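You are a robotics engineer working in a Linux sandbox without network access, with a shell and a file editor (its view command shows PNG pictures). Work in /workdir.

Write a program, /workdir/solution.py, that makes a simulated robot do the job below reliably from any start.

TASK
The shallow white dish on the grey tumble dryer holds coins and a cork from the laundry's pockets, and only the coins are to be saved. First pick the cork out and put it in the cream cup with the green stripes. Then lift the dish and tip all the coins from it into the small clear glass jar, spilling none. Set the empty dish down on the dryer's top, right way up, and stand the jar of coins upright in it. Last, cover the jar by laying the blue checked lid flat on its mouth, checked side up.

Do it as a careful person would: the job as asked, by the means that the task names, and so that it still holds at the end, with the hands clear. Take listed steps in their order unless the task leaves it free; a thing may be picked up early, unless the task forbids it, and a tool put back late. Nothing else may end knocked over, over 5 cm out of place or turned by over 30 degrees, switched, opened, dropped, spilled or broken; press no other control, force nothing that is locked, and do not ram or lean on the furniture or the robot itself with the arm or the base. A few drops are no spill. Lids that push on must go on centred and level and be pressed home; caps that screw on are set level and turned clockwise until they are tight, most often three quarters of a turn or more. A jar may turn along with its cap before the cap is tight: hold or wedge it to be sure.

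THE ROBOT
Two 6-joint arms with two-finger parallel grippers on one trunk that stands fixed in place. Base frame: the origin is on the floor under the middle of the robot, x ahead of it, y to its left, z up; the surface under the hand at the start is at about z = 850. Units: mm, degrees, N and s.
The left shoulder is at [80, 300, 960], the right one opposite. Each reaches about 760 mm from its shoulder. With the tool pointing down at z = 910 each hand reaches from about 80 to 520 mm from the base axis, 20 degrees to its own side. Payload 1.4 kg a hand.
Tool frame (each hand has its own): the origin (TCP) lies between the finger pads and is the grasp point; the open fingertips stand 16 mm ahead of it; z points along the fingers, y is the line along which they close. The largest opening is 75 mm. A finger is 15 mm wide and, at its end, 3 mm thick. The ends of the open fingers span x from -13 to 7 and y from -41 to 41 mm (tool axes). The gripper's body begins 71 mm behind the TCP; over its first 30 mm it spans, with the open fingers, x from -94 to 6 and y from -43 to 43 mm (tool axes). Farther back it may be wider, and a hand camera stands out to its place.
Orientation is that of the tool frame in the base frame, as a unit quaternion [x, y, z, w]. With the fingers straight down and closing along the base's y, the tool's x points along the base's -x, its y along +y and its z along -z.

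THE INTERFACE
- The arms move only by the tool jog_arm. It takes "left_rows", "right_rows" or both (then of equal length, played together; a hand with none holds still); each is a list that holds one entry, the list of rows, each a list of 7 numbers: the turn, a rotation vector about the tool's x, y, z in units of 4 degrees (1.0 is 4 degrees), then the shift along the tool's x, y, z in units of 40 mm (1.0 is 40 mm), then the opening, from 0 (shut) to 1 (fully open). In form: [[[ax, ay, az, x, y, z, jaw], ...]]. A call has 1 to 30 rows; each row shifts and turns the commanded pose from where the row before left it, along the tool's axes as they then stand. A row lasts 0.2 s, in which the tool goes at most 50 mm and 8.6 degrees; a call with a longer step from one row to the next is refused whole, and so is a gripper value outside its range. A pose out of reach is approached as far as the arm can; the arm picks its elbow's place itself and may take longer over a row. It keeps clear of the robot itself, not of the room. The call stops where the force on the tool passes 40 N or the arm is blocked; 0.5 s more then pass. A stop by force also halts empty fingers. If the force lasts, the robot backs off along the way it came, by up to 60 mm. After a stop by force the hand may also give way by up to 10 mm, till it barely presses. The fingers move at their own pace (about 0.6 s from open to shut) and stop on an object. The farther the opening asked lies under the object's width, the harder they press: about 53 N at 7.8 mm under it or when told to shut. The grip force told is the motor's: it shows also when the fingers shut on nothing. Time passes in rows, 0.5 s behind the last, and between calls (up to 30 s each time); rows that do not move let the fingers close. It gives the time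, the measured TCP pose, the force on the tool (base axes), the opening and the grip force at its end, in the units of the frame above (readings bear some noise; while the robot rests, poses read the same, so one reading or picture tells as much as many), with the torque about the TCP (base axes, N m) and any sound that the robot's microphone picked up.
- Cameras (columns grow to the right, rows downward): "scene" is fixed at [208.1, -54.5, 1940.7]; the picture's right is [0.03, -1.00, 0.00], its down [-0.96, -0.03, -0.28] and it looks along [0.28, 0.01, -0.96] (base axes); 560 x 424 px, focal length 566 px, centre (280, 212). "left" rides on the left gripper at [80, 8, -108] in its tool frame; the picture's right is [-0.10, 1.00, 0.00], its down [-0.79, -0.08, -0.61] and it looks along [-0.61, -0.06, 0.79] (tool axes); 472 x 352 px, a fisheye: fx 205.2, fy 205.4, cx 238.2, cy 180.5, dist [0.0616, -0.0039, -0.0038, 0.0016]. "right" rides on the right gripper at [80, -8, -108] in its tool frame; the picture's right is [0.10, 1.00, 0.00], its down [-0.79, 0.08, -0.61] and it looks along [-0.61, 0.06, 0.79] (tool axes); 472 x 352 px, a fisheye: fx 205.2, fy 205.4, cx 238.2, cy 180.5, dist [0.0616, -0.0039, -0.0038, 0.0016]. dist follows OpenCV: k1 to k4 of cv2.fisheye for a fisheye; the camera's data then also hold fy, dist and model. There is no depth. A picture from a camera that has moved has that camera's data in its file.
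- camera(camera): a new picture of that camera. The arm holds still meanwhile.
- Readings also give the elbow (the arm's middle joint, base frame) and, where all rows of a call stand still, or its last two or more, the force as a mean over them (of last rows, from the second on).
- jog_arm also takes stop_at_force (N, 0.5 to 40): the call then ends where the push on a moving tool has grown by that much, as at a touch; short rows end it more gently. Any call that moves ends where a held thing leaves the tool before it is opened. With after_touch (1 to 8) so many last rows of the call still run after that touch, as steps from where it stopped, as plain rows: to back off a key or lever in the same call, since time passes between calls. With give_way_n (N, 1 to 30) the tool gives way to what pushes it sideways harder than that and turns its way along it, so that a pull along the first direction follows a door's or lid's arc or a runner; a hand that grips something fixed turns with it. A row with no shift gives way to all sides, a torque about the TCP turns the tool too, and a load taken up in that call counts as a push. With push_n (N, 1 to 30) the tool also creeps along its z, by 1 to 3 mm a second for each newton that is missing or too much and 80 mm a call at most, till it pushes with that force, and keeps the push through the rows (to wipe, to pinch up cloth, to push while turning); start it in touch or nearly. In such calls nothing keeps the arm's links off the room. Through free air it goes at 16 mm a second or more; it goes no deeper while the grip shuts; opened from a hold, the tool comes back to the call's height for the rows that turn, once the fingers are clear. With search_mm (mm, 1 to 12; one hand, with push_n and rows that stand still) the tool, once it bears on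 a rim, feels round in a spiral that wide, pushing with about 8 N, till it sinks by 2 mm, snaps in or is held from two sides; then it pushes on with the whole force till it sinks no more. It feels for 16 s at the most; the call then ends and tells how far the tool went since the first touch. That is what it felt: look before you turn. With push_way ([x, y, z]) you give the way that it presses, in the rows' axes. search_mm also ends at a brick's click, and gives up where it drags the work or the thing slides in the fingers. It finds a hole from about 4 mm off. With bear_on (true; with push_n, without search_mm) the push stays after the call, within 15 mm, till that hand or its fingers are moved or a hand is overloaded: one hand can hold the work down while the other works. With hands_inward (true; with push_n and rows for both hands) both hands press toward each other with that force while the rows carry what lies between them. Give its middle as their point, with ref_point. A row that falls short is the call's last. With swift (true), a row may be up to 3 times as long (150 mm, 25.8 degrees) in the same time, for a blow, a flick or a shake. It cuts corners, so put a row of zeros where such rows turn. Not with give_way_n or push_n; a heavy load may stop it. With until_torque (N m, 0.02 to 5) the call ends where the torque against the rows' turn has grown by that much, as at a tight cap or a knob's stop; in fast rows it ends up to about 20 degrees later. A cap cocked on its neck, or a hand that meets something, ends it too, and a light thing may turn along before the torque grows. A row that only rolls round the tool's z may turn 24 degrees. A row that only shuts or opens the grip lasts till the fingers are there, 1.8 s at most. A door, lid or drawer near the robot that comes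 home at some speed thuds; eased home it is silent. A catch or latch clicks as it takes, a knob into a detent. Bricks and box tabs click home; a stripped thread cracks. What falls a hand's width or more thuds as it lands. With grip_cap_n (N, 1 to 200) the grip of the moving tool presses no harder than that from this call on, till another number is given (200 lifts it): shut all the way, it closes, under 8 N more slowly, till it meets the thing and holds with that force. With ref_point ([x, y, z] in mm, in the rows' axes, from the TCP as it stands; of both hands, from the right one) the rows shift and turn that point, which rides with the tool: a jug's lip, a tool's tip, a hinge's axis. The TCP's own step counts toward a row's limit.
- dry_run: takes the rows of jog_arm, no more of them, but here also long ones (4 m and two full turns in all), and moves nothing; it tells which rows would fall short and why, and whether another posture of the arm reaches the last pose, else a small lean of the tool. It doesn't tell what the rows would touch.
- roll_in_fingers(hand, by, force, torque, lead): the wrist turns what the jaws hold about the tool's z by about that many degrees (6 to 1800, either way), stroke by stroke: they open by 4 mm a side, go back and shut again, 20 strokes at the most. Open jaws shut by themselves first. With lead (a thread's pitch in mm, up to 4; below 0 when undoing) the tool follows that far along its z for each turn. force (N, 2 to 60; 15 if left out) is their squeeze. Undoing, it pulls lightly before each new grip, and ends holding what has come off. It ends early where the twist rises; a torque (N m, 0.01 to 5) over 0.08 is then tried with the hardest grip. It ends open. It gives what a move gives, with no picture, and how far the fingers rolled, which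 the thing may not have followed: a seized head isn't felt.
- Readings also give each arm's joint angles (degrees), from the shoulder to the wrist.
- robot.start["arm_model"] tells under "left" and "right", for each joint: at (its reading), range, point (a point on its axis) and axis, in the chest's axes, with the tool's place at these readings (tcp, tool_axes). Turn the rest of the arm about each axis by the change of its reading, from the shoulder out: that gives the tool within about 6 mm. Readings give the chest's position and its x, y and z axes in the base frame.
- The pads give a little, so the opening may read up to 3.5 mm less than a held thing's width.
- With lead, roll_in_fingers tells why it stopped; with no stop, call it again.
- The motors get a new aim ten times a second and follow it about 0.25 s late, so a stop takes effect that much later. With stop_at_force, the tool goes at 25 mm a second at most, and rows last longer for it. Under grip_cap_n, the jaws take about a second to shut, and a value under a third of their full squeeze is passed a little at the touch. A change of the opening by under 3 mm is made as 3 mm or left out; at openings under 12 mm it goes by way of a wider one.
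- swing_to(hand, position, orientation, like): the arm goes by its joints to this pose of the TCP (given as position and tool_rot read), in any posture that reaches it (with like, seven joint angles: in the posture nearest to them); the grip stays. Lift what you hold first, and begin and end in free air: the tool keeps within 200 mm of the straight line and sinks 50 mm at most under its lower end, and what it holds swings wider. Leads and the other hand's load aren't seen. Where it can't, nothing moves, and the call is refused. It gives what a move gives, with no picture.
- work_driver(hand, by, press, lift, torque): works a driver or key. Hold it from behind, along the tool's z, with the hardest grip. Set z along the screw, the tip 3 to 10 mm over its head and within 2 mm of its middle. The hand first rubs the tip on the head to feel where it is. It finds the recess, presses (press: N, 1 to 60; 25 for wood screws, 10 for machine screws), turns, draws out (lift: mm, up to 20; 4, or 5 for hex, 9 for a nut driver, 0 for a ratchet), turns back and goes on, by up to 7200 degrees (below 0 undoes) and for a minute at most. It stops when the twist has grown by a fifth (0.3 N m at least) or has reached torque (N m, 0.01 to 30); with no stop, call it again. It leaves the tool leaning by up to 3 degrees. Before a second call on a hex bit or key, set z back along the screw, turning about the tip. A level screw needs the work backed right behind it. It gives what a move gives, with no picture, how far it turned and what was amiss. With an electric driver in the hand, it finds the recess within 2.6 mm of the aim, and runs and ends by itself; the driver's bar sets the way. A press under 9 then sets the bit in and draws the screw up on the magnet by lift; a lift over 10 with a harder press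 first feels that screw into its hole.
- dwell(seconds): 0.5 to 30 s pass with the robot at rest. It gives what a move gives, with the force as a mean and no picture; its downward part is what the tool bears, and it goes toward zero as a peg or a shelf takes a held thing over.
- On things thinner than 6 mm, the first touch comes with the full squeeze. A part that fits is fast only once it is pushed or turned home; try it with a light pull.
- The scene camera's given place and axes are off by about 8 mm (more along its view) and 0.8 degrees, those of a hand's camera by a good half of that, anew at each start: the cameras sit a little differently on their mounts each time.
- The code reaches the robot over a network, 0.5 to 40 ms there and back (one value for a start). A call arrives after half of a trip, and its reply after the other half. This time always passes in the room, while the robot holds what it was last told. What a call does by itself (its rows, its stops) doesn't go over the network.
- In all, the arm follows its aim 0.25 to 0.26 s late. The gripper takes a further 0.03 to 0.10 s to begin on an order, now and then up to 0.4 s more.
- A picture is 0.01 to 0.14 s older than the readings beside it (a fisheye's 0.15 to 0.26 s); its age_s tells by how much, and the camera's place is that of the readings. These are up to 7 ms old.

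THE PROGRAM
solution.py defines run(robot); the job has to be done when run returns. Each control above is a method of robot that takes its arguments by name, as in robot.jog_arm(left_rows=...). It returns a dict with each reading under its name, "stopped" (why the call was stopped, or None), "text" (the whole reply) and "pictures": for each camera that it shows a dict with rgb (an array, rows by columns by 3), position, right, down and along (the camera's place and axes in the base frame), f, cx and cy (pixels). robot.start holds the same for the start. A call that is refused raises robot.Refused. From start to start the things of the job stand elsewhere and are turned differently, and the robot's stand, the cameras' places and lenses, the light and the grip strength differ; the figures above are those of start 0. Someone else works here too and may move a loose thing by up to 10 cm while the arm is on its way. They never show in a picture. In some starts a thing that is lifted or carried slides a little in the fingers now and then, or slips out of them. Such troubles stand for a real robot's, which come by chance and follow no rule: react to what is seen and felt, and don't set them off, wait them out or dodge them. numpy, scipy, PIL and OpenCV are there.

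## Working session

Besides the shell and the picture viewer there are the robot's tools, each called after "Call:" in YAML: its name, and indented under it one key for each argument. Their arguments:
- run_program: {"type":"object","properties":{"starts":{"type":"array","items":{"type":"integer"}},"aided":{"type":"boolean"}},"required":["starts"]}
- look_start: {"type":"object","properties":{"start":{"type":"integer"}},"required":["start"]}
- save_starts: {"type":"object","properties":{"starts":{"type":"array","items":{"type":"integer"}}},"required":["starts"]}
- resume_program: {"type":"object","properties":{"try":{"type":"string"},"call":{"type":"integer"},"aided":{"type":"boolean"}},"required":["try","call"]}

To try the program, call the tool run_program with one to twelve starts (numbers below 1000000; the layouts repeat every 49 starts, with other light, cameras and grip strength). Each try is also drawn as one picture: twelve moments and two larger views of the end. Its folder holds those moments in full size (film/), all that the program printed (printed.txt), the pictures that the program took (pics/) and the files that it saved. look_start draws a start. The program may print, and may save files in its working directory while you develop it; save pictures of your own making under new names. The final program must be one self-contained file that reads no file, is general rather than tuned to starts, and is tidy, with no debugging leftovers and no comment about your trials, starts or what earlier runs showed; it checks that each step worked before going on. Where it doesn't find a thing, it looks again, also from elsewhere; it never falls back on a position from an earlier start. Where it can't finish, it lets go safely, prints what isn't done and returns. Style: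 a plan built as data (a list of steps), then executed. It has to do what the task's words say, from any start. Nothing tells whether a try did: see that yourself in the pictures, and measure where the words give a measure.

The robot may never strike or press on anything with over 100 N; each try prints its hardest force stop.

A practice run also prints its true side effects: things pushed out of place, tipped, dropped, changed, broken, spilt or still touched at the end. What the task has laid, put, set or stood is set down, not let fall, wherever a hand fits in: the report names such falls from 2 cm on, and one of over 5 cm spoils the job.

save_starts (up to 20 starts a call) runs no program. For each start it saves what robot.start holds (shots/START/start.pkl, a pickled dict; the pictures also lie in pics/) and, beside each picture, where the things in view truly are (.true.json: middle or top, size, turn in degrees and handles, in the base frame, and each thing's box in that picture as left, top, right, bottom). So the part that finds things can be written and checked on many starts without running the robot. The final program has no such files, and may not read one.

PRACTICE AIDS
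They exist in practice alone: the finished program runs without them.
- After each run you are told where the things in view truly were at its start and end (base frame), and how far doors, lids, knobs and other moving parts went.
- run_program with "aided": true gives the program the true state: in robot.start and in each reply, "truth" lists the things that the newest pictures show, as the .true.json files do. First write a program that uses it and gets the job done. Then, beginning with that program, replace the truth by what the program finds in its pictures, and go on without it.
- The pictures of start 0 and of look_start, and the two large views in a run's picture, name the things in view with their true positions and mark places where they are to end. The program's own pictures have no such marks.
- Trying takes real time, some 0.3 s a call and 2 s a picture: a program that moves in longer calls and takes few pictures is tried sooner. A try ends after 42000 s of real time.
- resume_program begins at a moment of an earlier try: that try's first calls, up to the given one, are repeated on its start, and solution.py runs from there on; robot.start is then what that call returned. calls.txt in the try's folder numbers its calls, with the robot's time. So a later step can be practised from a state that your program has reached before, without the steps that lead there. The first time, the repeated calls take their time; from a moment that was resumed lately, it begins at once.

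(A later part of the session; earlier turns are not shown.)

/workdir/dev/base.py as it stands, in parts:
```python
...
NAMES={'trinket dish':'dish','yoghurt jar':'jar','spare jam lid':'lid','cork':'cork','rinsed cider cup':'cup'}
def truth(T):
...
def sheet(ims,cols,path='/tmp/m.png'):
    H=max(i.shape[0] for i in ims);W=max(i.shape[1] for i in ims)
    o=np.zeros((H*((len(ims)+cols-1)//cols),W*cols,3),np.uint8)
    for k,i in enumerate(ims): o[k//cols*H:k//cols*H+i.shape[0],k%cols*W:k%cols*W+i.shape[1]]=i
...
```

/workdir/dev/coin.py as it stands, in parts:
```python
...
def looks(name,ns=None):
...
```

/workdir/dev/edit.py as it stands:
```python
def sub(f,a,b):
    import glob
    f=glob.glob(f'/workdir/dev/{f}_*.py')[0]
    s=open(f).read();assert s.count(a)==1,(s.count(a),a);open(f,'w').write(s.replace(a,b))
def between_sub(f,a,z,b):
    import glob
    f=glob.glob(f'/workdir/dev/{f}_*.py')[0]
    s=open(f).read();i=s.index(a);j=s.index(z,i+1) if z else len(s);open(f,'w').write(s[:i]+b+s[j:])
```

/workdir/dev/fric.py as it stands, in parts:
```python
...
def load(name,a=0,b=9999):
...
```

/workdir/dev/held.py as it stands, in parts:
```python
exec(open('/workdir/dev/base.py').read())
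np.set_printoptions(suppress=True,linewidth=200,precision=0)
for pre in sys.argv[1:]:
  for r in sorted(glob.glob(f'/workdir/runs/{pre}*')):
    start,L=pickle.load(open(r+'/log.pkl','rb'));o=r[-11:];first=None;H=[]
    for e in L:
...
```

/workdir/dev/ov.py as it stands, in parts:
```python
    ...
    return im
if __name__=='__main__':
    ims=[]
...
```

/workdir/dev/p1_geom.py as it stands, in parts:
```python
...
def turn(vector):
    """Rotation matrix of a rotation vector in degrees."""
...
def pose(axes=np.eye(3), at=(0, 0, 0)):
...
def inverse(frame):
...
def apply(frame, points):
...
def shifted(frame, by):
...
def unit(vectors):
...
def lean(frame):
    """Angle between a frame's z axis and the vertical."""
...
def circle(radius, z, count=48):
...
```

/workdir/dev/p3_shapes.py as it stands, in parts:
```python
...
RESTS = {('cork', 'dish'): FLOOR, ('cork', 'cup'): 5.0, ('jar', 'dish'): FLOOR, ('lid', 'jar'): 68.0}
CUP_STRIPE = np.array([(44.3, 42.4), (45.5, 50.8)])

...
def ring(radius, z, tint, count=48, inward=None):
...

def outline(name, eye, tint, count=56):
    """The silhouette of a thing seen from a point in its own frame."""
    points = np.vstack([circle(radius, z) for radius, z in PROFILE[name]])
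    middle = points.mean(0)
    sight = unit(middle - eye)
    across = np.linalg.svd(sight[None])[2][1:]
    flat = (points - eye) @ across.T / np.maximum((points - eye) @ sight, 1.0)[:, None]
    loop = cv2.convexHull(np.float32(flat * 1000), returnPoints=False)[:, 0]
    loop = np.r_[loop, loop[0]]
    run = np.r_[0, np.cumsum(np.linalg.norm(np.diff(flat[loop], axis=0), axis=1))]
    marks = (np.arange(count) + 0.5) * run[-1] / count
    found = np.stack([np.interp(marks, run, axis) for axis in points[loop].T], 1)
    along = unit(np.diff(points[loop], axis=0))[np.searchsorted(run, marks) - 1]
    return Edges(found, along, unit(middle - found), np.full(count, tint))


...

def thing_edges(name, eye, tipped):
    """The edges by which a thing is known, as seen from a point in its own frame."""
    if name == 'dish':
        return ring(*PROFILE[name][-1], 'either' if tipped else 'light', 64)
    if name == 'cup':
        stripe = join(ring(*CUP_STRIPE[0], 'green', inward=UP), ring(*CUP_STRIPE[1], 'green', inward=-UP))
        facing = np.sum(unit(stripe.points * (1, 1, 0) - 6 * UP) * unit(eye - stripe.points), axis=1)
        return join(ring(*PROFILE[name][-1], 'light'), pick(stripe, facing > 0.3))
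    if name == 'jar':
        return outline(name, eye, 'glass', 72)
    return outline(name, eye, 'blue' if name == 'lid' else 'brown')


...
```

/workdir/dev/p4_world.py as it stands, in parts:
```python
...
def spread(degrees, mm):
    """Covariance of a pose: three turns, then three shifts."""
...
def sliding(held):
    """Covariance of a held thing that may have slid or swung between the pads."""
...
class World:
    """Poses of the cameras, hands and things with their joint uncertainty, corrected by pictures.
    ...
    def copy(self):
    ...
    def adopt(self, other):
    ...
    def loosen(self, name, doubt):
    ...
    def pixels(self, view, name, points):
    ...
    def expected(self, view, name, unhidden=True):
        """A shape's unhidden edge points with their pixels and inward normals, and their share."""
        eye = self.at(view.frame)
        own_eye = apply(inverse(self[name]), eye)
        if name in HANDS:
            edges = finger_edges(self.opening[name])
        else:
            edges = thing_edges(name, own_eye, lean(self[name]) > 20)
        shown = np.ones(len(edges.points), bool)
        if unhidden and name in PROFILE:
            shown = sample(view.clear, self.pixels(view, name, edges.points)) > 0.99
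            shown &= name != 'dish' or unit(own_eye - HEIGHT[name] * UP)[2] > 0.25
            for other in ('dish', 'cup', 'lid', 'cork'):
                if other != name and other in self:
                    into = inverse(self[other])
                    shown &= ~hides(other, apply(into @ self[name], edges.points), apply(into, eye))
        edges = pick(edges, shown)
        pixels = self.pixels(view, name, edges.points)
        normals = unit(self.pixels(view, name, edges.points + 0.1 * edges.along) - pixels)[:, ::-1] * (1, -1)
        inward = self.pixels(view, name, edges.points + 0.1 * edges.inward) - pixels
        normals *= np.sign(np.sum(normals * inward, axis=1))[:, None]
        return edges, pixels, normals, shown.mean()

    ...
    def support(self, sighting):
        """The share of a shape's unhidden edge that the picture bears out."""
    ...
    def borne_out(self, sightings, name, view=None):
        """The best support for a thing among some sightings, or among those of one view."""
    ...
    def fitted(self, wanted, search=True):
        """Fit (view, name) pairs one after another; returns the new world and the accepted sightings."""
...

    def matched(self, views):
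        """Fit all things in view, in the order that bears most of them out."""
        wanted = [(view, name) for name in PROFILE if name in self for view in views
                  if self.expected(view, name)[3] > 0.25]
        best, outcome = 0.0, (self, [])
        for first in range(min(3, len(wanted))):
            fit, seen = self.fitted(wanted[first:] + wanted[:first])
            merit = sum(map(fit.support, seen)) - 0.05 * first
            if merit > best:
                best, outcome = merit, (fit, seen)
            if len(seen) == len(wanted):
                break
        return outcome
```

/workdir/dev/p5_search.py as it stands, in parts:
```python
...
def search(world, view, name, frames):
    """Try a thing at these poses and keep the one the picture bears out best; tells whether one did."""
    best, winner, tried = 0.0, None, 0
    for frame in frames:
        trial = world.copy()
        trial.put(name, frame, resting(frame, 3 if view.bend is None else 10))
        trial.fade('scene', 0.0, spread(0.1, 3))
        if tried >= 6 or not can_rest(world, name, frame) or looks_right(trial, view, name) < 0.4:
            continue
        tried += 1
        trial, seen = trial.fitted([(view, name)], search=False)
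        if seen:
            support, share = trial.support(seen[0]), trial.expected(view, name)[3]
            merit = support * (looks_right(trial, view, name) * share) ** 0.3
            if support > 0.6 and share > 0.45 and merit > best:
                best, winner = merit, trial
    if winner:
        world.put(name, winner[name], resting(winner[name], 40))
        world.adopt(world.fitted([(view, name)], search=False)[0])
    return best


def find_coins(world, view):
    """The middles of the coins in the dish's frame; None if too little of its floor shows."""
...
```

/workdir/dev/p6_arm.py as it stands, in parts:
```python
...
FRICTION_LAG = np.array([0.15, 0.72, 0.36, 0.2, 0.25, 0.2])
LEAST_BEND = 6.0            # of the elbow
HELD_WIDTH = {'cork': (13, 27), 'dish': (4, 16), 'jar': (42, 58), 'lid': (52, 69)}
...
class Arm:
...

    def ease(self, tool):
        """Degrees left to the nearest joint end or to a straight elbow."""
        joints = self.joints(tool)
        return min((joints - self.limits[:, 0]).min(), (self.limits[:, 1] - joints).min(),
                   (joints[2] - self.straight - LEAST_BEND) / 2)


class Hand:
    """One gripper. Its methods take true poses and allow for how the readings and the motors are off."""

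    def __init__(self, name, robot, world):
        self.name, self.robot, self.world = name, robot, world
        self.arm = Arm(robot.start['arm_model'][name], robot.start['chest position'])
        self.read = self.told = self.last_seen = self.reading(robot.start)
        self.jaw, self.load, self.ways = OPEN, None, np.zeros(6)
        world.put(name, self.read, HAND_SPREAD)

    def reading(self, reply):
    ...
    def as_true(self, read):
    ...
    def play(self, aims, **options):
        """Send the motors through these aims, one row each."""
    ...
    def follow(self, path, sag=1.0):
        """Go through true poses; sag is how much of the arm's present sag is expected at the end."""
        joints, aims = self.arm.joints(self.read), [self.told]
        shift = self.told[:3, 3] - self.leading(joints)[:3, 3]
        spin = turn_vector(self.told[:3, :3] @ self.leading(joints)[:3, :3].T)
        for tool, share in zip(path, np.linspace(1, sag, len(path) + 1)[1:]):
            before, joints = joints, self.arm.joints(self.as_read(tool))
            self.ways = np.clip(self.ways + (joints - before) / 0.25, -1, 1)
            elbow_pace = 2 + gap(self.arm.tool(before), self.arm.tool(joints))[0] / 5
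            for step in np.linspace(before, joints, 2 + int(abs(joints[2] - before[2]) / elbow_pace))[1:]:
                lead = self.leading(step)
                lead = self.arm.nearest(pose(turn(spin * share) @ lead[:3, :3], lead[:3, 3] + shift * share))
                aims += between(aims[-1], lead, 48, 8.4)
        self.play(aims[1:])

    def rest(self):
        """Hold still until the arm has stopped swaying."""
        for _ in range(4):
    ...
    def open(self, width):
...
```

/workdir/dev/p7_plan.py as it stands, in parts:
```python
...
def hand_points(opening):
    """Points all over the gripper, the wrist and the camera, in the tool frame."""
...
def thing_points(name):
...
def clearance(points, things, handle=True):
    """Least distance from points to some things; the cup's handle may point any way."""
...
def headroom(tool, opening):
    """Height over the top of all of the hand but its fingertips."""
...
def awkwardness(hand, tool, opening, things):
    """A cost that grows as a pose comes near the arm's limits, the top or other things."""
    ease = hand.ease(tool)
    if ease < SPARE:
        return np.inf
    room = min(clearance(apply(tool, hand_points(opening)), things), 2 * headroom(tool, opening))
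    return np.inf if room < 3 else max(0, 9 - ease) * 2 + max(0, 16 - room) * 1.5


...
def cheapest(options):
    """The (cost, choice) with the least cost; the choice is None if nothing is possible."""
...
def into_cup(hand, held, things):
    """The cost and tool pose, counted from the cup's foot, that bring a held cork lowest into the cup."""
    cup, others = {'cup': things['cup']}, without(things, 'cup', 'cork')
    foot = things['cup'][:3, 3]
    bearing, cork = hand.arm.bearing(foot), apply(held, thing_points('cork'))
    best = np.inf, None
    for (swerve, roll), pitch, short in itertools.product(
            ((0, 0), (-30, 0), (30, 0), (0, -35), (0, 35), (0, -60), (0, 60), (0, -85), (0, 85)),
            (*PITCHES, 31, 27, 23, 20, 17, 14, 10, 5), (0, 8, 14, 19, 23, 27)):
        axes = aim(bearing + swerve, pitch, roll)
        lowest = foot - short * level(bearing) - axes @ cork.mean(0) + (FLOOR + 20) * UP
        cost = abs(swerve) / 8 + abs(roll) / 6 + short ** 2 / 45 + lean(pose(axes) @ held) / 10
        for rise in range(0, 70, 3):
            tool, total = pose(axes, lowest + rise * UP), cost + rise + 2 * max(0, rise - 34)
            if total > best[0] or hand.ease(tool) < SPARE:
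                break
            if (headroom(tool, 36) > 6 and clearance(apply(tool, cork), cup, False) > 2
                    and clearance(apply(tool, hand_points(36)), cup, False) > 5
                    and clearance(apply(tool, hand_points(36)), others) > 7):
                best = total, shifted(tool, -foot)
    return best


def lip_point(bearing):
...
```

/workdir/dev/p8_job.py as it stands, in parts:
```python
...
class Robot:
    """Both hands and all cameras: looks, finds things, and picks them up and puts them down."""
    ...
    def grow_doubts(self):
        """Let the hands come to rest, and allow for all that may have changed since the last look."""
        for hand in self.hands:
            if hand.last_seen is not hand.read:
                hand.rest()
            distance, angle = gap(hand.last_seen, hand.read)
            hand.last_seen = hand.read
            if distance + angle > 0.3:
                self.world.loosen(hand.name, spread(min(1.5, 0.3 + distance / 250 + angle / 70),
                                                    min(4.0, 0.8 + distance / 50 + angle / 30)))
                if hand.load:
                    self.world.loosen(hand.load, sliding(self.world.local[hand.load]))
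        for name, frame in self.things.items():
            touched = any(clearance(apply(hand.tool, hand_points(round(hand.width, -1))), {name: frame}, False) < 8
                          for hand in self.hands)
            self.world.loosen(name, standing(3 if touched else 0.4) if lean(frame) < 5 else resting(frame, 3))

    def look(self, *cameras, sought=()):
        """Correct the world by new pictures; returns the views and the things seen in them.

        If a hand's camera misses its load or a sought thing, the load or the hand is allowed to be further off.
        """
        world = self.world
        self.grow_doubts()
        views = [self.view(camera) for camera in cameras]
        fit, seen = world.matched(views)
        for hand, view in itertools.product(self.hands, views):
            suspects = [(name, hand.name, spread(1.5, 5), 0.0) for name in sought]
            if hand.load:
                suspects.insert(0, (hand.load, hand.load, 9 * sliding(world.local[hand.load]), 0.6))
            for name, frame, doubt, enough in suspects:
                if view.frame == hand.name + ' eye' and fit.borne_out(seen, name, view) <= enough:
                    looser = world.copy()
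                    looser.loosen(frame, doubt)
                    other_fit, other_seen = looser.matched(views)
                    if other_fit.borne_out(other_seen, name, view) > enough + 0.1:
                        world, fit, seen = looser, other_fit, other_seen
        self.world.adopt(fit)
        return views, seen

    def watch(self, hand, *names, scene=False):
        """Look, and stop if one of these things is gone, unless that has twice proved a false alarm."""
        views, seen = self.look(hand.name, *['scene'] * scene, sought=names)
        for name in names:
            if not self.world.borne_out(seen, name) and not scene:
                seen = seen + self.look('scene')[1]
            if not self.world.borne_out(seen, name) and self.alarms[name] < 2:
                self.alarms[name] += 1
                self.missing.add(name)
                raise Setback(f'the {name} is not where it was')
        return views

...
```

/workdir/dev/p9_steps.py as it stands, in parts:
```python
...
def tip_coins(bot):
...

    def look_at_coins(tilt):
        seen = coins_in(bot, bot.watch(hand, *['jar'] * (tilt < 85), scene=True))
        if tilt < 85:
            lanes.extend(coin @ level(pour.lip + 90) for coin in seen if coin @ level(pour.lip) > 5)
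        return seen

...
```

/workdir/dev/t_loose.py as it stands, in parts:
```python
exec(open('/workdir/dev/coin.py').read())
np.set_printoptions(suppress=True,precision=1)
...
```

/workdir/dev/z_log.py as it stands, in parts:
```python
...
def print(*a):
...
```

```bash
cd /workdir && python3 - <<'EOF'
exec(open('dev/edit.py').read())
sub('p6','LEAST_BEND = 6.0            # of the elbow','LEAST_BEND = 12.5           # a straighter elbow sways and misreads forces')
between_sub('p6','    def ease(self, tool):\n        """Degrees','\n\nclass Hand','''    def ease(self, tool):
        """The least leeway, counted like degrees, to a joint's end, to full stretch and to the other arm."""
        joints = self.joints(tool)
        bends = np.radians([LEAST_BEND, joints[2] - self.straight])
        reach_left = -np.diff(np.cos(bends / 2))[0] * (self.upper + self.fore)
        apart = math.hypot(tool[0, 3] - self.base[0], tool[1, 3] + self.base[1])
        return min((joints - self.limits[:, 0]).min(), (self.limits[:, 1] - joints).min(),
                   np.interp(reach_left, (0, 4, 24, 200), (0, 4, 9, 90)), (apart - 215) / 5)
''')
sub('p6','''        self.play(aims[1:])

''','''        self.play(aims[1:])
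        self.rest()

''')
sub('p8','''        """Let the hands come to rest, and allow for all that may have changed since the last look."""
        for hand in self.hands:
            if hand.last_seen is not hand.read:
                hand.rest()
''','''        """Allow for all that may have changed since the last look."""
        for hand in self.hands:
''')
sub('p7','max(0, 9 - ease) * 2 + max(0, 16 - room) * 1.5','max(0, 9 - ease) * 4 + max(0, 16 - room) * 1.5')
between_sub('p7','        for rise in range(0, 70, 3):','    return best\n\n\ndef lip_point','''        for rise in range(0, 70, 3):
            tool = pose(axes, lowest + rise * UP)
            ease = hand.ease(tool)
            total = cost + np.interp(rise, (0, 15, 34, 70), (0, 5, 20, 110)) + 4 * max(0, 9 - ease)
            if total > best[0] or ease < SPARE:
                break
            points = apply(tool, hand_points(36))
            room = min(clearance(points, cup, False), headroom(tool, 36), clearance(apply(tool, cork), cup, False) + 3)
            if room > 5 and clearance(points, others) > 7:
                best = cheapest([best, (total + 2.5 * max(0, 12 - room), shifted(tool, -foot))])
''')
between_sub('p8','    def look(','    def watch(','''    def look(self, *cameras, sought=()):
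        """Correct the world by new pictures; returns the views and the things seen in them.

        Where a hand's camera misses its load or a sought thing, the load or the hand may be further off.
        """
        self.grow_doubts()
        world, views = self.world, [self.view(camera) for camera in cameras]
        fit, seen = world.matched(views)
        for hand, view in itertools.product(self.hands, views):
            if view.frame != hand.name + ' eye':
                continue
            if hand.load and fit.borne_out(seen, hand.load, view) < 0.7:
                slid = world.with_slide(view, hand.load, fit.borne_out(seen, hand.load, view))
                if slid:
                    world, (fit, seen) = slid, slid.matched(views)
            if not all(fit.borne_out(seen, name, view) for name in sought):
                looser = world.copy()
                looser.loosen(hand.name, spread(1.5, 5))
                looser, seen_looser = looser.matched(views)
                if all(looser.borne_out(seen_looser, name, view) for name in sought):
                    fit, seen = looser, seen_looser
        self.world.adopt(fit)
        return views, seen

''')
sub('p4','''    def matched(self, views):''','''    def with_slide(self, view, name, unslid):
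        """A copy with a held thing swung about the pads, if the picture bears that out better; else None."""
        best, outcome = max(0.62, unslid + 0.12), None
        for swing in itertools.product((0, -9, -18, 9) if name == 'dish' else (0,), (0, -12, 12, -26, 26), (0,)):
            trial, held = self.copy(), pose(turn(swing)) @ self.local[name]
            trial.put(name, held, 4 * sliding(held) + spread(3, 1), self.parent[name])
            fit, seen = trial.fitted([(view, name)])
            if fit.borne_out(seen, name) > best:
                trial.local[name] = fit.local[name]
                best, outcome = fit.borne_out(seen, name) + 0.03, trial
        return outcome

    def matched(self, views):''')
EOF
cat > /tmp/a.py <<'EOF'
exec(open('/workdir/dev/coin.py').read())
np.set_printoptions(suppress=True,precision=0)
for r in ['018_start11','018_start10','018_start8','016_start5','016_start7']:
  for e,w,v in looks(r):
    if v.frame=='scene': continue
    h=v.frame.split()[0];ld=e['loads'][HANDS.index(h)]
    if not ld: continue
    sup=max([s[2] for s in e['seen'] if s[1]==ld and s[0]==0],default=0)
    if sup<0.7:
        t0=time.time();s=w.with_slide(v,ld,sup);T=[t for t in e['truth'] if NAMES.get(t['name'])==ld]
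        o=f"{r} {e['n']} {ld} {sup:.2f} tilt {lean(w[ld]):.0f} true {T and T[0]['tilt']} {T and apply(w[ld],(0,0,HEIGHT[ld]/2))-T[0]['centre']}"
        if s:
            f,se=s.fitted([(v,ld)]);o+=f" -> {f.borne_out(se,ld):.2f} tilt {lean(f[ld]):.0f} {T and apply(f[ld],(0,0,HEIGHT[ld]/2))-T[0]['centre']}"
        print(o,round(time.time()-t0,1))
EOF
python3 /tmp/a.py
```

```text
018_start11 72 cork 0.00 tilt 7 true 0 [11. -6. -2.] -> 1.00 tilt 12 [10. -7. -1.] 0.1
018_start11 78 cork 0.00 tilt 8 true 1 [11. -6. -1.] 0.0
018_start11 106 dish 0.00 tilt 1 true 20 [ 3. -8. 15.] 0.3
018_start11 108 dish 0.00 tilt 5 true 20 [  6. -12.  12.] 0.2
018_start11 112 dish 0.00 tilt 18 true 23 [  4. -11.   3.] 0.2
018_start11 120 dish 0.51 tilt 26 true 27 [ 4. -7. -0.] 0.2
018_start11 124 dish 0.65 tilt 2 true 2 [ 4. -8. -1.] 0.2
018_start11 129 dish 0.61 tilt 37 true 38 [ 5. -7. -1.] 0.2
018_start11 133 dish 0.56 tilt 44 true 44 [ 4. -7. -0.] 0.2
018_start11 137 dish 0.57 tilt 52 true 52 [ 4. -7.  0.] 0.2
018_start11 141 dish 0.54 tilt 59 true 60 [ 5. -8. -0.] 0.2
018_start11 145 dish 0.00 tilt 66 true 66 [ 4. -7. -1.] 0.2
018_start11 149 dish 0.51 tilt 73 true 74 [ 5. -8.  0.] 0.2
018_start11 153 dish 0.58 tilt 82 true 83 [ 4. -7.  1.] 0.2
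018_start11 157 dish 0.61 tilt 88 true 89 [ 5. -8.  1.] 0.2
018_start11 161 dish 0.64 tilt 93 true 94 [ 4. -8.  1.] 0.2
018_start11 169 dish 0.00 tilt 104 true 105 [ 4. -7.  1.] -> 0.85 tilt 104 [ 8. -9. -2.] 0.2
018_start11 173 dish 0.00 tilt 110 true 111 [ 3. -7.  2.] -> 0.79 tilt 110 [  8. -11.  -0.] 0.2
018_start11 177 dish 0.00 tilt 116 true 116 [ 3. -6.  1.] -> 0.79 tilt 116 [  9. -10.  -1.] 0.2
018_start11 181 dish 0.00 tilt 122 true 123 [ 2. -7.  1.] -> 0.87 tilt 123 [  9. -10.  -2.] 0.2
018_start10 43 cork 0.00 tilt 5 true 3 [-1. 10. -1.] 0.0
018_start10 119 dish 0.57 tilt 93 true 95 [0. 7. 3.] -> 0.75 tilt 94 [ 4. 10.  1.] 0.4
018_start10 123 dish 0.65 tilt 98 true 100 [0. 8. 3.] -> 0.80 tilt 99 [ 4. 11.  1.] 0.4
018_start10 127 dish 0.65 tilt 104 true 106 [-1.  5.  2.] 0.3
018_start10 180 jar 0.56 tilt 2 true 1 [-1. 10. -0.] 0.1
018_start10 184 jar 0.52 tilt 1 true 1 [ 1. 11. -1.] 0.1
018_start10 188 jar 0.52 tilt 0 true 0 [ 0. 11. -1.] 0.1
018_start10 191 jar 0.55 tilt 1 true 0 [ 1. 11. -2.] 0.1
018_start8 41 cork 0.00 tilt 35 true 31 [ 0.  7. -3.] 0.0
018_start8 143 dish 0.68 tilt 3 true 3 [-4.  8. -1.] 0.4
018_start8 148 dish 0.65 tilt 0 true 1 [-4.  9. -2.] 0.4
018_start8 182 jar 0.54 tilt 1 true 1 [-3.  8. -0.] 0.1
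018_start8 186 jar 0.57 tilt 2 true 0 [-2.  8. -4.] -> 0.64 tilt 10 [-0.  7. -4.] 0.2
018_start8 190 jar 0.66 tilt 2 true 2 [-1.  8. -4.] 0.1
018_start8 193 jar 0.55 tilt 1 true 3 [-2.  8. -1.] -> 0.63 tilt 6 [-5.  9. -1.] 0.1
016_start5 49 cork 0.00 tilt 26 true 17 [-10.   1.  -0.] 0.0
016_start5 83 dish 0.60 tilt 45 true 45 [-8. -1. -1.] 0.4
016_start5 89 dish 0.68 tilt 60 true 59 [-8. -2.  0.] 0.4
016_start5 92 dish 0.69 tilt 66 true 66 [-9. -1. -0.] 0.4
016_start5 96 dish 0.67 tilt 73 true 74 [-8. -2. -0.] 0.4
016_start5 143 dish 0.61 tilt 0 true 2 [-10.   2.  -6.] 0.4
016_start5 181 jar 0.00 tilt 1 true 1 [-6. -2. -1.] 0.1
016_start5 185 jar 0.55 tilt 3 true 2 [-7. -1. -4.] -> 0.83 tilt 3 [-10.   0.  -2.] 0.1
016_start7 74 dish 0.68 tilt 1 true 2 [-10. -12.   0.] -> 0.88 tilt 3 [ -4. -11.  -1.] 0.3
016_start7 98 dish 0.66 tilt 83 true 82 [-11. -13.   2.] -> 0.78 tilt 82 [-9. -9.  2.] 0.4
016_start7 150 jar 0.61 tilt 1 true 1 [-10. -10.  -2.] 0.1
016_start7 153 jar 0.55 tilt 1 true 1 [-11. -10.  -1.] 0.1
016_start7 157 jar 0.55 tilt 1 true 1 [-11. -10.  -2.] 0.1
016_start7 161 jar 0.53 tilt 0 true 2 [-10. -11.  -3.] 0.1
```

```bash
cd /workdir && cat > /tmp/a.py <<'EOF'
exec(open('/workdir/dev/coin.py').read())
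ims=[];size=400
for r,n in [('018_start11',106),('018_start11',149),('018_start11',173),('018_start10',123),('016_start7',74),('016_start5',83)]:
  for e,w,v in looks(r,[n]):
    if v.frame=='scene': continue
    name='dish';p=e['pics'][0]
    P=w.pixels(v,name,thing_points(name));u=(P.min(0)+P.max(0))/2;h=min(200,max(25,np.ptp(P,axis=0).max()*.6))
    k=size/2/h;M=np.array([[k,0,size/2-k*u[0]],[0,k,size/2-k*u[1]]])
    im=cv2.warpAffine(np.asarray(p['rgb']),M,(size,size),flags=cv2.INTER_CUBIC)
    s=w.with_slide(v,name,0.3)
    print(r,n,'elev',unit(apply(inverse(w[name]),w.at(v.frame))-22.8*UP)[2].round(2))
    for ww,c in ((w,(255,0,255)),(s,(0,255,0))):
        if ww:
            for q in ww.expected(v,name)[1]: cv2.circle(im,np.int32(np.round(np.clip(M@(*q,1),-99,999))),1,c,-1)
    ims.append(im)
sheet(ims,3)
EOF
python3 /tmp/a.py
```

```text
018_start11 106 elev 0.39
018_start11 149 elev 0.26
018_start11 173 elev 0.25
018_start10 123 elev 0.42
016_start7 74 elev 0.43
016_start5 83 elev 0.43
```

View /tmp/m.png

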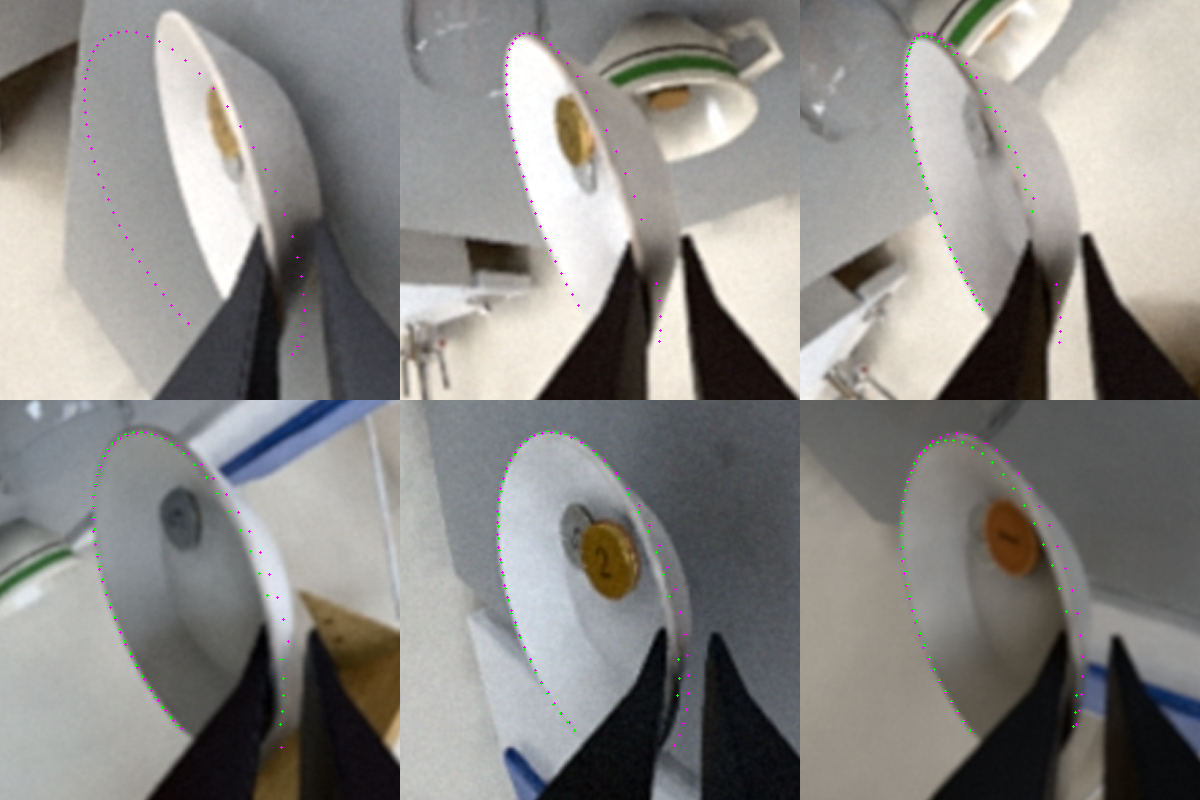

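```bash
cd /workdir && cat > dev/replay.py <<'EOF'
exec(open('/workdir/dev/base.py').read())
np.set_printoptions(suppress=True,precision=1,linewidth=200)
class Fake:
    def camera(s,camera): return {'pictures':{camera:s.pics[camera]}}
def replay(run_,load='dish'):
    """re-track all looks while `load` is held; yields entry, bot, seen"""
    start,L=pickle.load(open(run_+'/log.pkl','rb'));f=Fake();f.start=start;bot=Robot(f);going=False
    for e in L:
        if e['kind']!='look': continue
        if load not in e['loads']: going=False;continue
        if not going:
            b=World();b.__dict__.update(e['before']);bot.world.adopt(b)
        for i,h in enumerate(bot.hands):
            if going: bot.world.local[h.name]=h.as_true(e['read'][i])
            h.read=e['read'][i];h.last_seen=e['last_seen'][i];h.load=e['loads'][i]
        going=True;bot.world.opening=dict(e['before']['opening']);f.pics=dict(zip(e['cams'],e['pics']))
        views,seen=bot.look(*e['cams'],sought=['jar'] if 'home_in' in e['where'] and load=='dish' and 'tip' in e['where'] else [])
        yield e,bot,views,seen
def dish_errors(run_,verbose=False):
    E=[]
    for e,bot,views,seen in replay(run_):
        T={NAMES.get(t['name']):t for t in e['truth']};w=bot.world
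        if 'dish' in T and 'jar' in T:
            d=apply(w['dish'],(0,0,12))-T['dish']['centre']-(apply(w['jar'],(0,0,34))-T['jar']['centre'])
            if verbose: print(e['n'],d,round(lean(w['dish'])),T['dish']['tilt'],[(s.view.frame[0],s.name,round(w.support(s),2)) for s in seen if s.name in('dish','jar')])
            if 'look_at_coins' in e['where']: E.append([np.linalg.norm(d[:2]),abs(d[2]),abs(lean(w['dish'])-T['dish']['tilt']),w.borne_out(seen,'dish',views[0])])
    return np.array(E)
if __name__=='__main__':
    for pre in sys.argv[1:]:
        for r in sorted(glob.glob(f'/workdir/runs/{pre}*')):
            E=dish_errors(r,len(sys.argv)==2 and 'start' in pre)
            if len(E): print(r[-11:],'mean',E.mean(0),'max',E.max(0)[:3],flush=True)
EOF
(python3 dev/replay.py 016 > /tmp/o1.txt &  python3 dev/replay.py 018 > /tmp/o2.txt; wait); cat /tmp/o1.txt /tmp/o2.txt
python3 - <<'EOF'
exec(open('dev/edit.py').read())
between_sub('p3','def thing_edges(','    if name == \'cup\':','''def thing_edges(name, eye, held):
    """The edges by which a thing is known, as seen from a point in its own frame."""
    if name == 'dish':
        return outline(name, eye, 'either', 64) if held else ring(*PROFILE[name][-1], 'light', 64)
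''')
sub('p4',"lean(self[name]) > 20)","bool(self.parent[name]))")
sub('p4',"shown &= name != 'dish' or unit","shown &= name != 'dish' or bool(self.parent[name]) or unit")
EOF
(python3 dev/replay.py 016 > /tmp/o1.txt &  python3 dev/replay.py 018 > /tmp/o2.txt; wait); echo; cat /tmp/o1.txt /tmp/o2.txt
```

```text
/016_start0 mean [2.7 0.7 0.5 0.9] max [5.4 1.6 1. ]
/016_start2 mean [0.9 1.9 0.4 0.9] max [2.3 3.4 1.1]
016_start26 mean [2.4 0.7 0.4 0.9] max [4.3 2.  0.8]
/016_start3 mean [2.3 1.2 0.5 0.9] max [4.5 3.  0.9]
/016_start5 mean [4.1 1.1 0.5 0.9] max [8.8 2.4 1.9]
/016_start7 mean [1.6 1.2 0.3 0.9] max [2.6 3.1 0.6]
018_start10 mean [2.5 2.1 0.9 0.8] max [4.  3.9 1.7]
018_start11 mean [2.3 1.7 0.5 0.4] max [6.1 3.3 1.2]
018_start13 mean [8.7 4.5 1.9 0.7] max [14.3  7.   3.6]
/018_start8 mean [1.9 1.3 0.4 0.8] max [4.  2.5 0.8]
/018_start9 mean [2.8 1.6 0.6 0.9] max [5.2 2.9 1.3]

/016_start0 mean [2.9 0.8 0.8 0.8] max [3.9 1.5 1.6]
/016_start2 mean [2.3 1.5 1.  0.8] max [3.1 2.9 2.1]
016_start26 mean [3.7 1.6 0.7 0.8] max [5.7 3.3 1.8]
/016_start3 mean [3.4 1.  0.5 0.8] max [4.4 2.8 1.3]
/016_start5 mean [1.4 1.4 1.1 0.8] max [2.9 2.4 2.4]
/016_start7 mean [2.8 1.9 1.  0.8] max [4.2 5.1 2.1]
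018_start10 mean [2.5 0.7 0.7 0.8] max [3.5 1.5 1.1]
018_start11 mean [1.8 0.7 0.5 0.8] max [2.3 1.7 1.2]
018_start13 mean [3.3 1.2 0.6 0.8] max [6.1 2.8 1.8]
/018_start8 mean [2.4 1.2 0.7 0.7] max [3.2 3.8 1.9]
/018_start9 mean [2.9 1.2 1.1 0.7] max [4.  2.2 1.8]
```

```bash
cd /workdir && cat > /tmp/a.py <<'EOF'
__name__='x';exec(open('/workdir/dev/replay.py').read())
ims=[];size=400;R={}
for r,ns in [('018_start11',(106,149)),('016_start26',(110,)),('018_start13',(120,)),('016_start3',(100,)),('018_start9',(110,))]:
  ns=list(ns);D=[]
  for e,bot,views,seen in replay('/workdir/runs/'+r):
    w=bot.world;v=views[0]
    T={NAMES.get(t['name']):t for t in e['truth']}
    if 'dish' in T and 'jar' in T and 'look_at' in e['where']:
        d=apply(w['dish'],(0,0,12))-T['dish']['centre']-(apply(w['jar'],(0,0,34))-T['jar']['centre']);D.append([d@w['dish'][:3,2],d@unit(w.at('dish')-w.at(v.frame))])
    if v.frame=='scene' or not ns or e['n']<ns[0]: continue
    ns.pop(0)
    name='dish';p=e['pics'][0]
    P=w.pixels(v,name,thing_points(name));u=(P.min(0)+P.max(0))/2;h=min(200,max(25,np.ptp(P,axis=0).max()*.55))
    k=size/2/h;M=np.array([[k,0,size/2-k*u[0]],[0,k,size/2-k*u[1]]])
    im=cv2.warpAffine(np.asarray(p['rgb']),M,(size,size),flags=cv2.INTER_CUBIC)
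    for q in w.expected(v,name)[1]: cv2.circle(im,np.int32(np.round(np.clip(M@(*q,1),-99,999))),1,(255,0,255),-1)
    ims.append(im)
  print(r,'err along dish axis, along sight',np.mean(D,0))
sheet(ims,3)
EOF
python3 /tmp/a.py
```

```text
018_start11 err along dish axis, along sight [ 1.7 -0.9]
016_start26 err along dish axis, along sight [1.1 2.5]
018_start13 err along dish axis, along sight [1.3 2.2]
016_start3 err along dish axis, along sight [2.1 1.4]
018_start9 err along dish axis, along sight [2.1 1. ]
```

View /tmp/m.png

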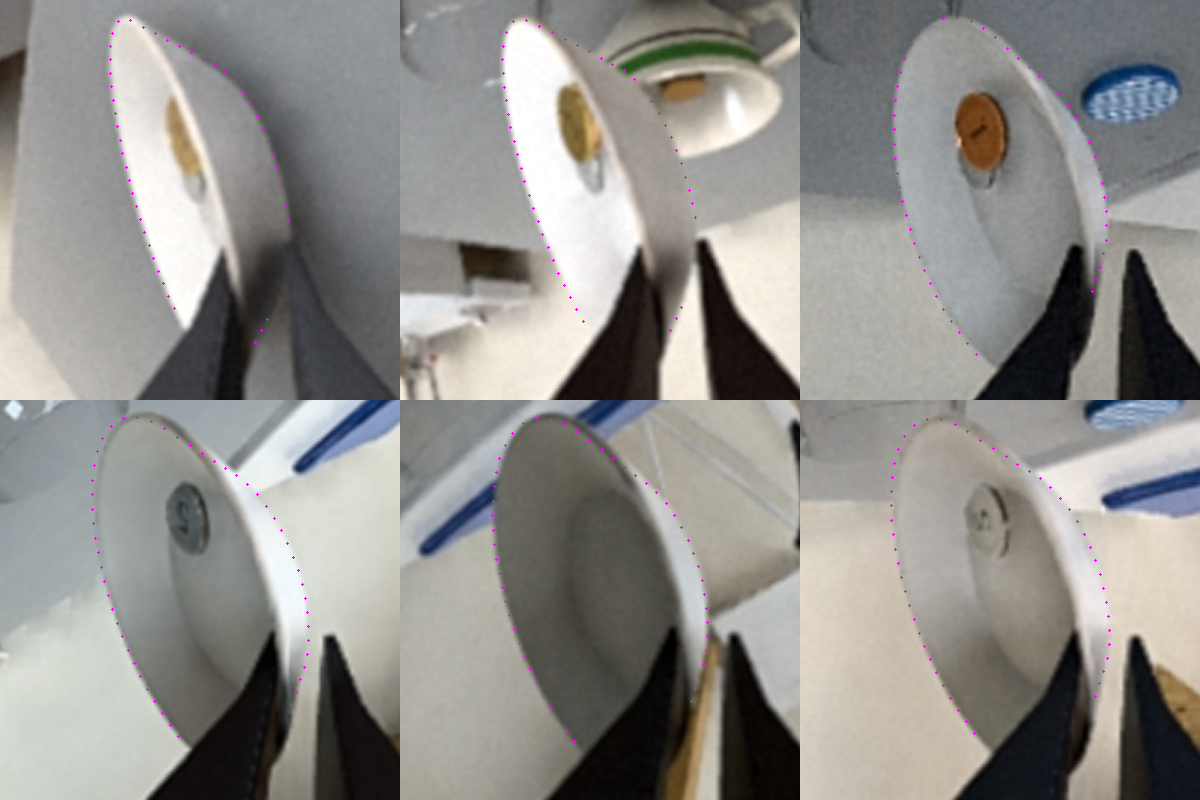

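```bash
cd /workdir && python3 - <<'EOF'
exec(open('dev/edit.py').read())
sub('p3','''def outline(name, eye, tint, count=56):
    """The silhouette of a thing seen from a point in its own frame."""
    points = np.vstack([circle(radius, z) for radius, z in PROFILE[name]])''','''def outline(profile, eye, tint, count=56):
    """The silhouette of a solid of revolution seen from a point in its own frame."""
    points = np.vstack([circle(radius, z) for radius, z in profile])''')
sub('p3',"outline(name, eye, 'either', 64)","outline(DISH_SKIN, eye, 'either', 64)")
sub('p3',"outline(name, eye, 'glass', 72)","outline(PROFILE[name], eye, 'glass', 72)")
sub('p3',"outline(name, eye, 'blue'","outline(PROFILE[name], eye, 'blue'")
sub('p3',"CUP_STRIPE = ","DISH_SKIN = np.array([(34.5, 0.0), (54.5, 22.5), (53.3, 24.0)])\nCUP_STRIPE = ")
EOF
cat > /tmp/a.py <<'EOF'
__name__='x';exec(open('/workdir/dev/replay.py').read())
for v in eval(sys.argv[1]):
    DISH_SKIN=np.array(v);E=[dish_errors(r) for r in sorted(glob.glob('/workdir/runs/01[68]*'))];E=np.vstack([e for e in E if len(e)])
    print(v,E.mean(0).round(2).tolist(),np.percentile(E,95,axis=0)[:3],E.max(0)[:3],flush=True)
EOF
python3 /tmp/a.py "[[(34.5,0),(54.5,22.5),(53.3,24)],[(35.3,0),(54.5,22.8)],[(33.5,0),(54.3,22.5),(53,24)]]" > /tmp/o1.txt & python3 /tmp/a.py "[[(34.5,0),(54.3,23.2)],[(35,0),(54,22.5),(53,24)],[(34.5,0),(54,22.5),(52.5,23.8)]]"; wait; cat /tmp/o1.txt
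```

```text
[(34.5, 0), (54.3, 23.2)] [2.25, 1.12, 0.66, 0.81] [3.7 2.6 1.4] [5.1 4.4 1.8]
[(35, 0), (54, 22.5), (53, 24)] [2.16, 1.09, 0.77, 0.8] [3.4 2.7 1.6] [4.5 4.5 1.9]
[(34.5, 0), (54, 22.5), (52.5, 23.8)] [2.11, 1.09, 0.63, 0.82] [3.4 2.7 1.3] [4.  4.5 2.2]
[(34.5, 0), (54.5, 22.5), (53.3, 24)] [2.06, 1.04, 0.7, 0.83] [3.3 2.4 1.5] [4.6 3.8 1.8]
[(35.3, 0), (54.5, 22.8)] [2.47, 1.18, 0.7, 0.8] [3.8 2.6 1.5] [5.6 4.7 1.9]
[(33.5, 0), (54.3, 22.5), (53, 24)] [1.78, 0.97, 0.54, 0.85] [3.1 2.3 1.2] [3.7 3.7 1.6]
```

```bash
cd /workdir && python3 - <<'EOF'
exec(open('dev/edit.py').read())
sub('p3',"(34.5, 0.0), (54.5, 22.5), (53.3, 24.0)","(33.3, 0.0), (54.4, 22.5), (53.1, 24.0)")
sub('p4',"max(0.62, unslid + 0.12)","max(0.62, unslid + 0.2)")
EOF
cat > dev/replay2.py <<'EOF'
__name__='x';exec(open('/workdir/dev/replay.py').read())
for r in sorted(sum((glob.glob(f'/workdir/runs/{p}*') for p in sys.argv[1:]),[])):
    o=r[-11:]
    for ld,onto in (('jar','dish'),('lid','jar')):
        E=[];T={}
        for e,bot,views,seen in replay(r,ld):
            T.update({NAMES.get(t['name']):t for t in e['truth']});w=bot.world
            if ld in T and onto in T:
                d=apply(w[ld],(0,0,HEIGHT[ld]/2))-T[ld]['centre']-(apply(w[onto],(0,0,HEIGHT[onto]/2))-T[onto]['centre'])
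                E.append((d,round(lean(w[ld])),T[ld]['tilt'],round(w.borne_out(seen,ld),2),round(w.borne_out(seen,onto),2)))
        if E: o+=f' | {ld} {E[-2][0]} last {E[-1][0]} '+str(E[-1][1:])
    print(o,flush=True)
EOF
python3 dev/replay2.py 016 > /tmp/o1.txt &  python3 dev/replay2.py 018; wait; cat /tmp/o1.txt
```

```text
018_start10 | jar [-0.4 -0.3 -0.3] last [ 0.4 -0.2 -0.9] (1, 0, 0.55, 1.0) | lid [ 2.1  0.7 -1.4] last [ 1.6  0.5 -0.5] (0, 1, 0.98, 0.81)
018_start11 | jar [ 3.1 -0.7  0.7] last [ 3.1 -0.6 -0. ] (1, 2, 0.8, 0.98) | lid [-1.   0.3 -2.1] last [ 1.7 -0.7 -1.3] (1, 1, 1.0, 0.72)
018_start12
018_start13 | jar [-0.7  0.5 -0.3] last [ 0.2 -0.3 -1.4] (1, 2, 0.48, 1.0) | lid [ 4.1  0.7 -0.9] last [ 4.5  0.6 -0.7] (0, 0, 0.93, 0.78)
/018_start8 | jar [ 2.7 -1.3 -3.3] last [ 2.3 -1.2 -0.8] (1, 3, 0.55, 1.0) | lid [ 1.8 -0.7 -1.2] last [ 1.4 -1.4 -1. ] (0, 0, 1.0, 0.88)
/018_start9 | jar [ 1.5 -0.4  1. ] last [ 1.3 -0.8  1.1] (1, 2, 0.66, 1.0) | lid [ 1.8 -0.9 -0.8] last [ 1.8 -1.9 -1.2] (0, 1, 0.88, 0.62)
/016_start0 | jar [ 0.4  0.6 -0.2] last [ 0.1  1.2 -1.2] (0, 1, 0.0, 1.0) | lid [ 0.8  1.3 -1. ] last [ 1.4  1.2 -1. ] (0, 1, 1.0, 0.58)
/016_start2 | jar [ 5.4 -0.9 -0.8] last [ 4.8 -0.9 -1.1] (0, 2, 0.94, 1.0) | lid [-0.5  1.7 -1.5] last [ 0.   0.1 -2.1] (1, 1, 0.98, 0.72)
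016_start26 | jar [-0.5 -0.6 -1. ] last [-0.7 -0.6  0.2] (1, 2, 0.63, 1.0) | lid [ 1.7 -1.3 -2.4] last [ 1.5 -1.6 -2.4] (0, 1, 1.0, 0.73)
/016_start3 | jar [ 0.7  0.9 -1.6] last [ 1.3  0.  -2.4] (1, 1, 0.56, 1.0) | lid [ 1.1 -0.1 -1.3] last [ 1.6 -0.3 -0.6] (0, 1, 0.93, 0.69)
/016_start5 | jar [-0.5 -0.4 -1.3] last [-0.2 -0.1 -1.3] (6, 1, 0.8, 1.0) | lid [ 2.9 -1.7 -1.1] last [ 3.1 -2.2 -1.2] (0, 0, 1.0, 0.62)
/016_start7 | jar [ 0.2  0.1 -1.9] last [ 1.  -0.6 -2.6] (0, 2, 0.53, 1.0) | lid [ 0.9  0.9 -3.2] last [ 0.7 -0.5 -1.2] (0, 1, 0.98, 0.73)
```

```bash
cd /workdir && (python3 dev/t_plan.py 1 2 5 7 11 12 23 > /tmp/o1.txt & python3 dev/t_plan.py 0 3 9 24 25 26 27 29; wait; cat /tmp/o1.txt) | cut -c1-170
```

```text
0 cork r 54 p50>17 r0.0 fall 37/39 off 14 HALT 55 r [501. -24.] r 40 p45>17 r0.0 fall 37/39 off 14 (30.7) | pour r 22 lip -45 (-40) head -78 31.5
3 cork l 59 p35>17 r0.0 fall 38/39 off 14 HALT 53 r [451.   1.] l 39 p55>17 r0.0 fall 37/39 off 8 (30.0) | pour r 17 lip -45 (-62) head -41 31.5
9 cork r 84 p41>17 r0.0 fall 37/39 off 23 HALT 87 r [451.   1.] l 68 p55>17 r0.0 fall 37/39 off 19 (42.4) | pour r 10 lip -60 (-68) head -61 42.8
24 cork r 82 p41>17 r0.0 fall 40/42 off 23 HALT 85 r [451.  26.] r 71 p68>17 r0.0 fall 44/45 off 19 (29.7) | pour r 22 lip -37 (-68) head -67 31.1
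25 cork r 97 p45>14 r0.0 fall 40/42 off 23 HALT 52 r [426. 101.] l 35 p61>20 r0.0 fall 37/39 off 8 (41.6) | pour r 20 lip -45 (-57) head -57 42.6
26 cork r 116 p38>14 r0.0 fall 52/54 off 23 HALT 122 r [451.   1.] r 101 p50>10 r-0.6 fall 53/54 off 14 (27.2) | pour r 21 lip -60 (-28) head -64 27.9
27 cork l 97 p35>17 r0.0 fall 38/39 off 19 HALT 79 r [476.   1.] l 62 p55>17 r0.0 fall 37/39 off 14 (26.1) | pour l 13 lip -45 (-78) head -107 27.1
29 cork r 84 p50>17 r0.0 fall 34/36 off 23 HALT 85 r [426. -99.] r 70 p50>17 r0.0 fall 34/36 off 23 (26.3) | pour r 15 lip -45 (-62) head -58 27.1
1 cork NONE HALT 89 r [451.   1.] l 68 p55>17 r0.0 fall 37/39 off 19 (24.8) | pour r 10 lip -68 (-56) head -34 25.2
2 cork NONE HALT inf  (0.2) | pour r 7 lip -68 (-61) head -55 0.5
5 cork r 80 p35>17 r0.0 fall 38/39 off 19 HALT 85 r [451.   1.] r 63 p61>17 r0.0 fall 37/39 off 14 (49.2) | pour r 10 lip -68 (-56) head -36 49.5
7 cork l 62 p35>17 r0.0 fall 38/39 off 14 HALT 55 r [426. -49.] l 41 p50>17 r0.0 fall 37/39 off 14 (61.5) | pour l 17 lip -37 (-76) head -128 63.0
11 cork r 22 p55>50 r0.0 fall 21/21 off 0 (1.9) | pour l 18 lip -37 (-86) head -133 3.7
12 cork l 39 p55>27 r0.0 fall 31/33 off 0 (3.7) | pour r 20 lip -60 (-37) head 15 4.3
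23 cork NONE HALT 118 r [451.   1.] l 81 p55>14 r0.6 fall 47/48 off 14 (39.0) | pour l 15 lip -60 (-70) head -107 39.6
```

```bash
cd /workdir && cat > /tmp/a.py <<'EOF'
exec(open('/workdir/dev/base.py').read())
D={}
for s in range(30):
    T=truth(json.load(open(f'shots/{s}/pics/000_scene.true.json'))['things'])
    for n,c in T.items(): D.setdefault(n,[]).append((int(min(np.hypot(c[0]-60,c[1]-y) for y in(300,-300))),s))
for n in D: print(n,sorted(D[n])[:2],sorted(D[n])[-7:])
EOF
python3 /tmp/a.py
```

```text
cork [(416, 14), (422, 13)] [(629, 27), (636, 9), (645, 26), (649, 1), (659, 5), (691, 23), (696, 2)]
cup [(545, 11), (585, 6)] [(768, 5), (770, 24), (772, 1), (772, 2), (772, 9), (773, 29), (778, 26)]
dish [(401, 14), (406, 13)] [(611, 27), (620, 9), (629, 26), (633, 1), (644, 5), (673, 23), (682, 2)]
jar [(308, 12), (401, 3)] [(552, 26), (577, 23), (597, 1), (598, 16), (608, 9), (610, 5), (641, 2)]
lid [(385, 12), (399, 17)] [(572, 23), (583, 26), (629, 5), (655, 2), (660, 1), (667, 28), (703, 16)]
```

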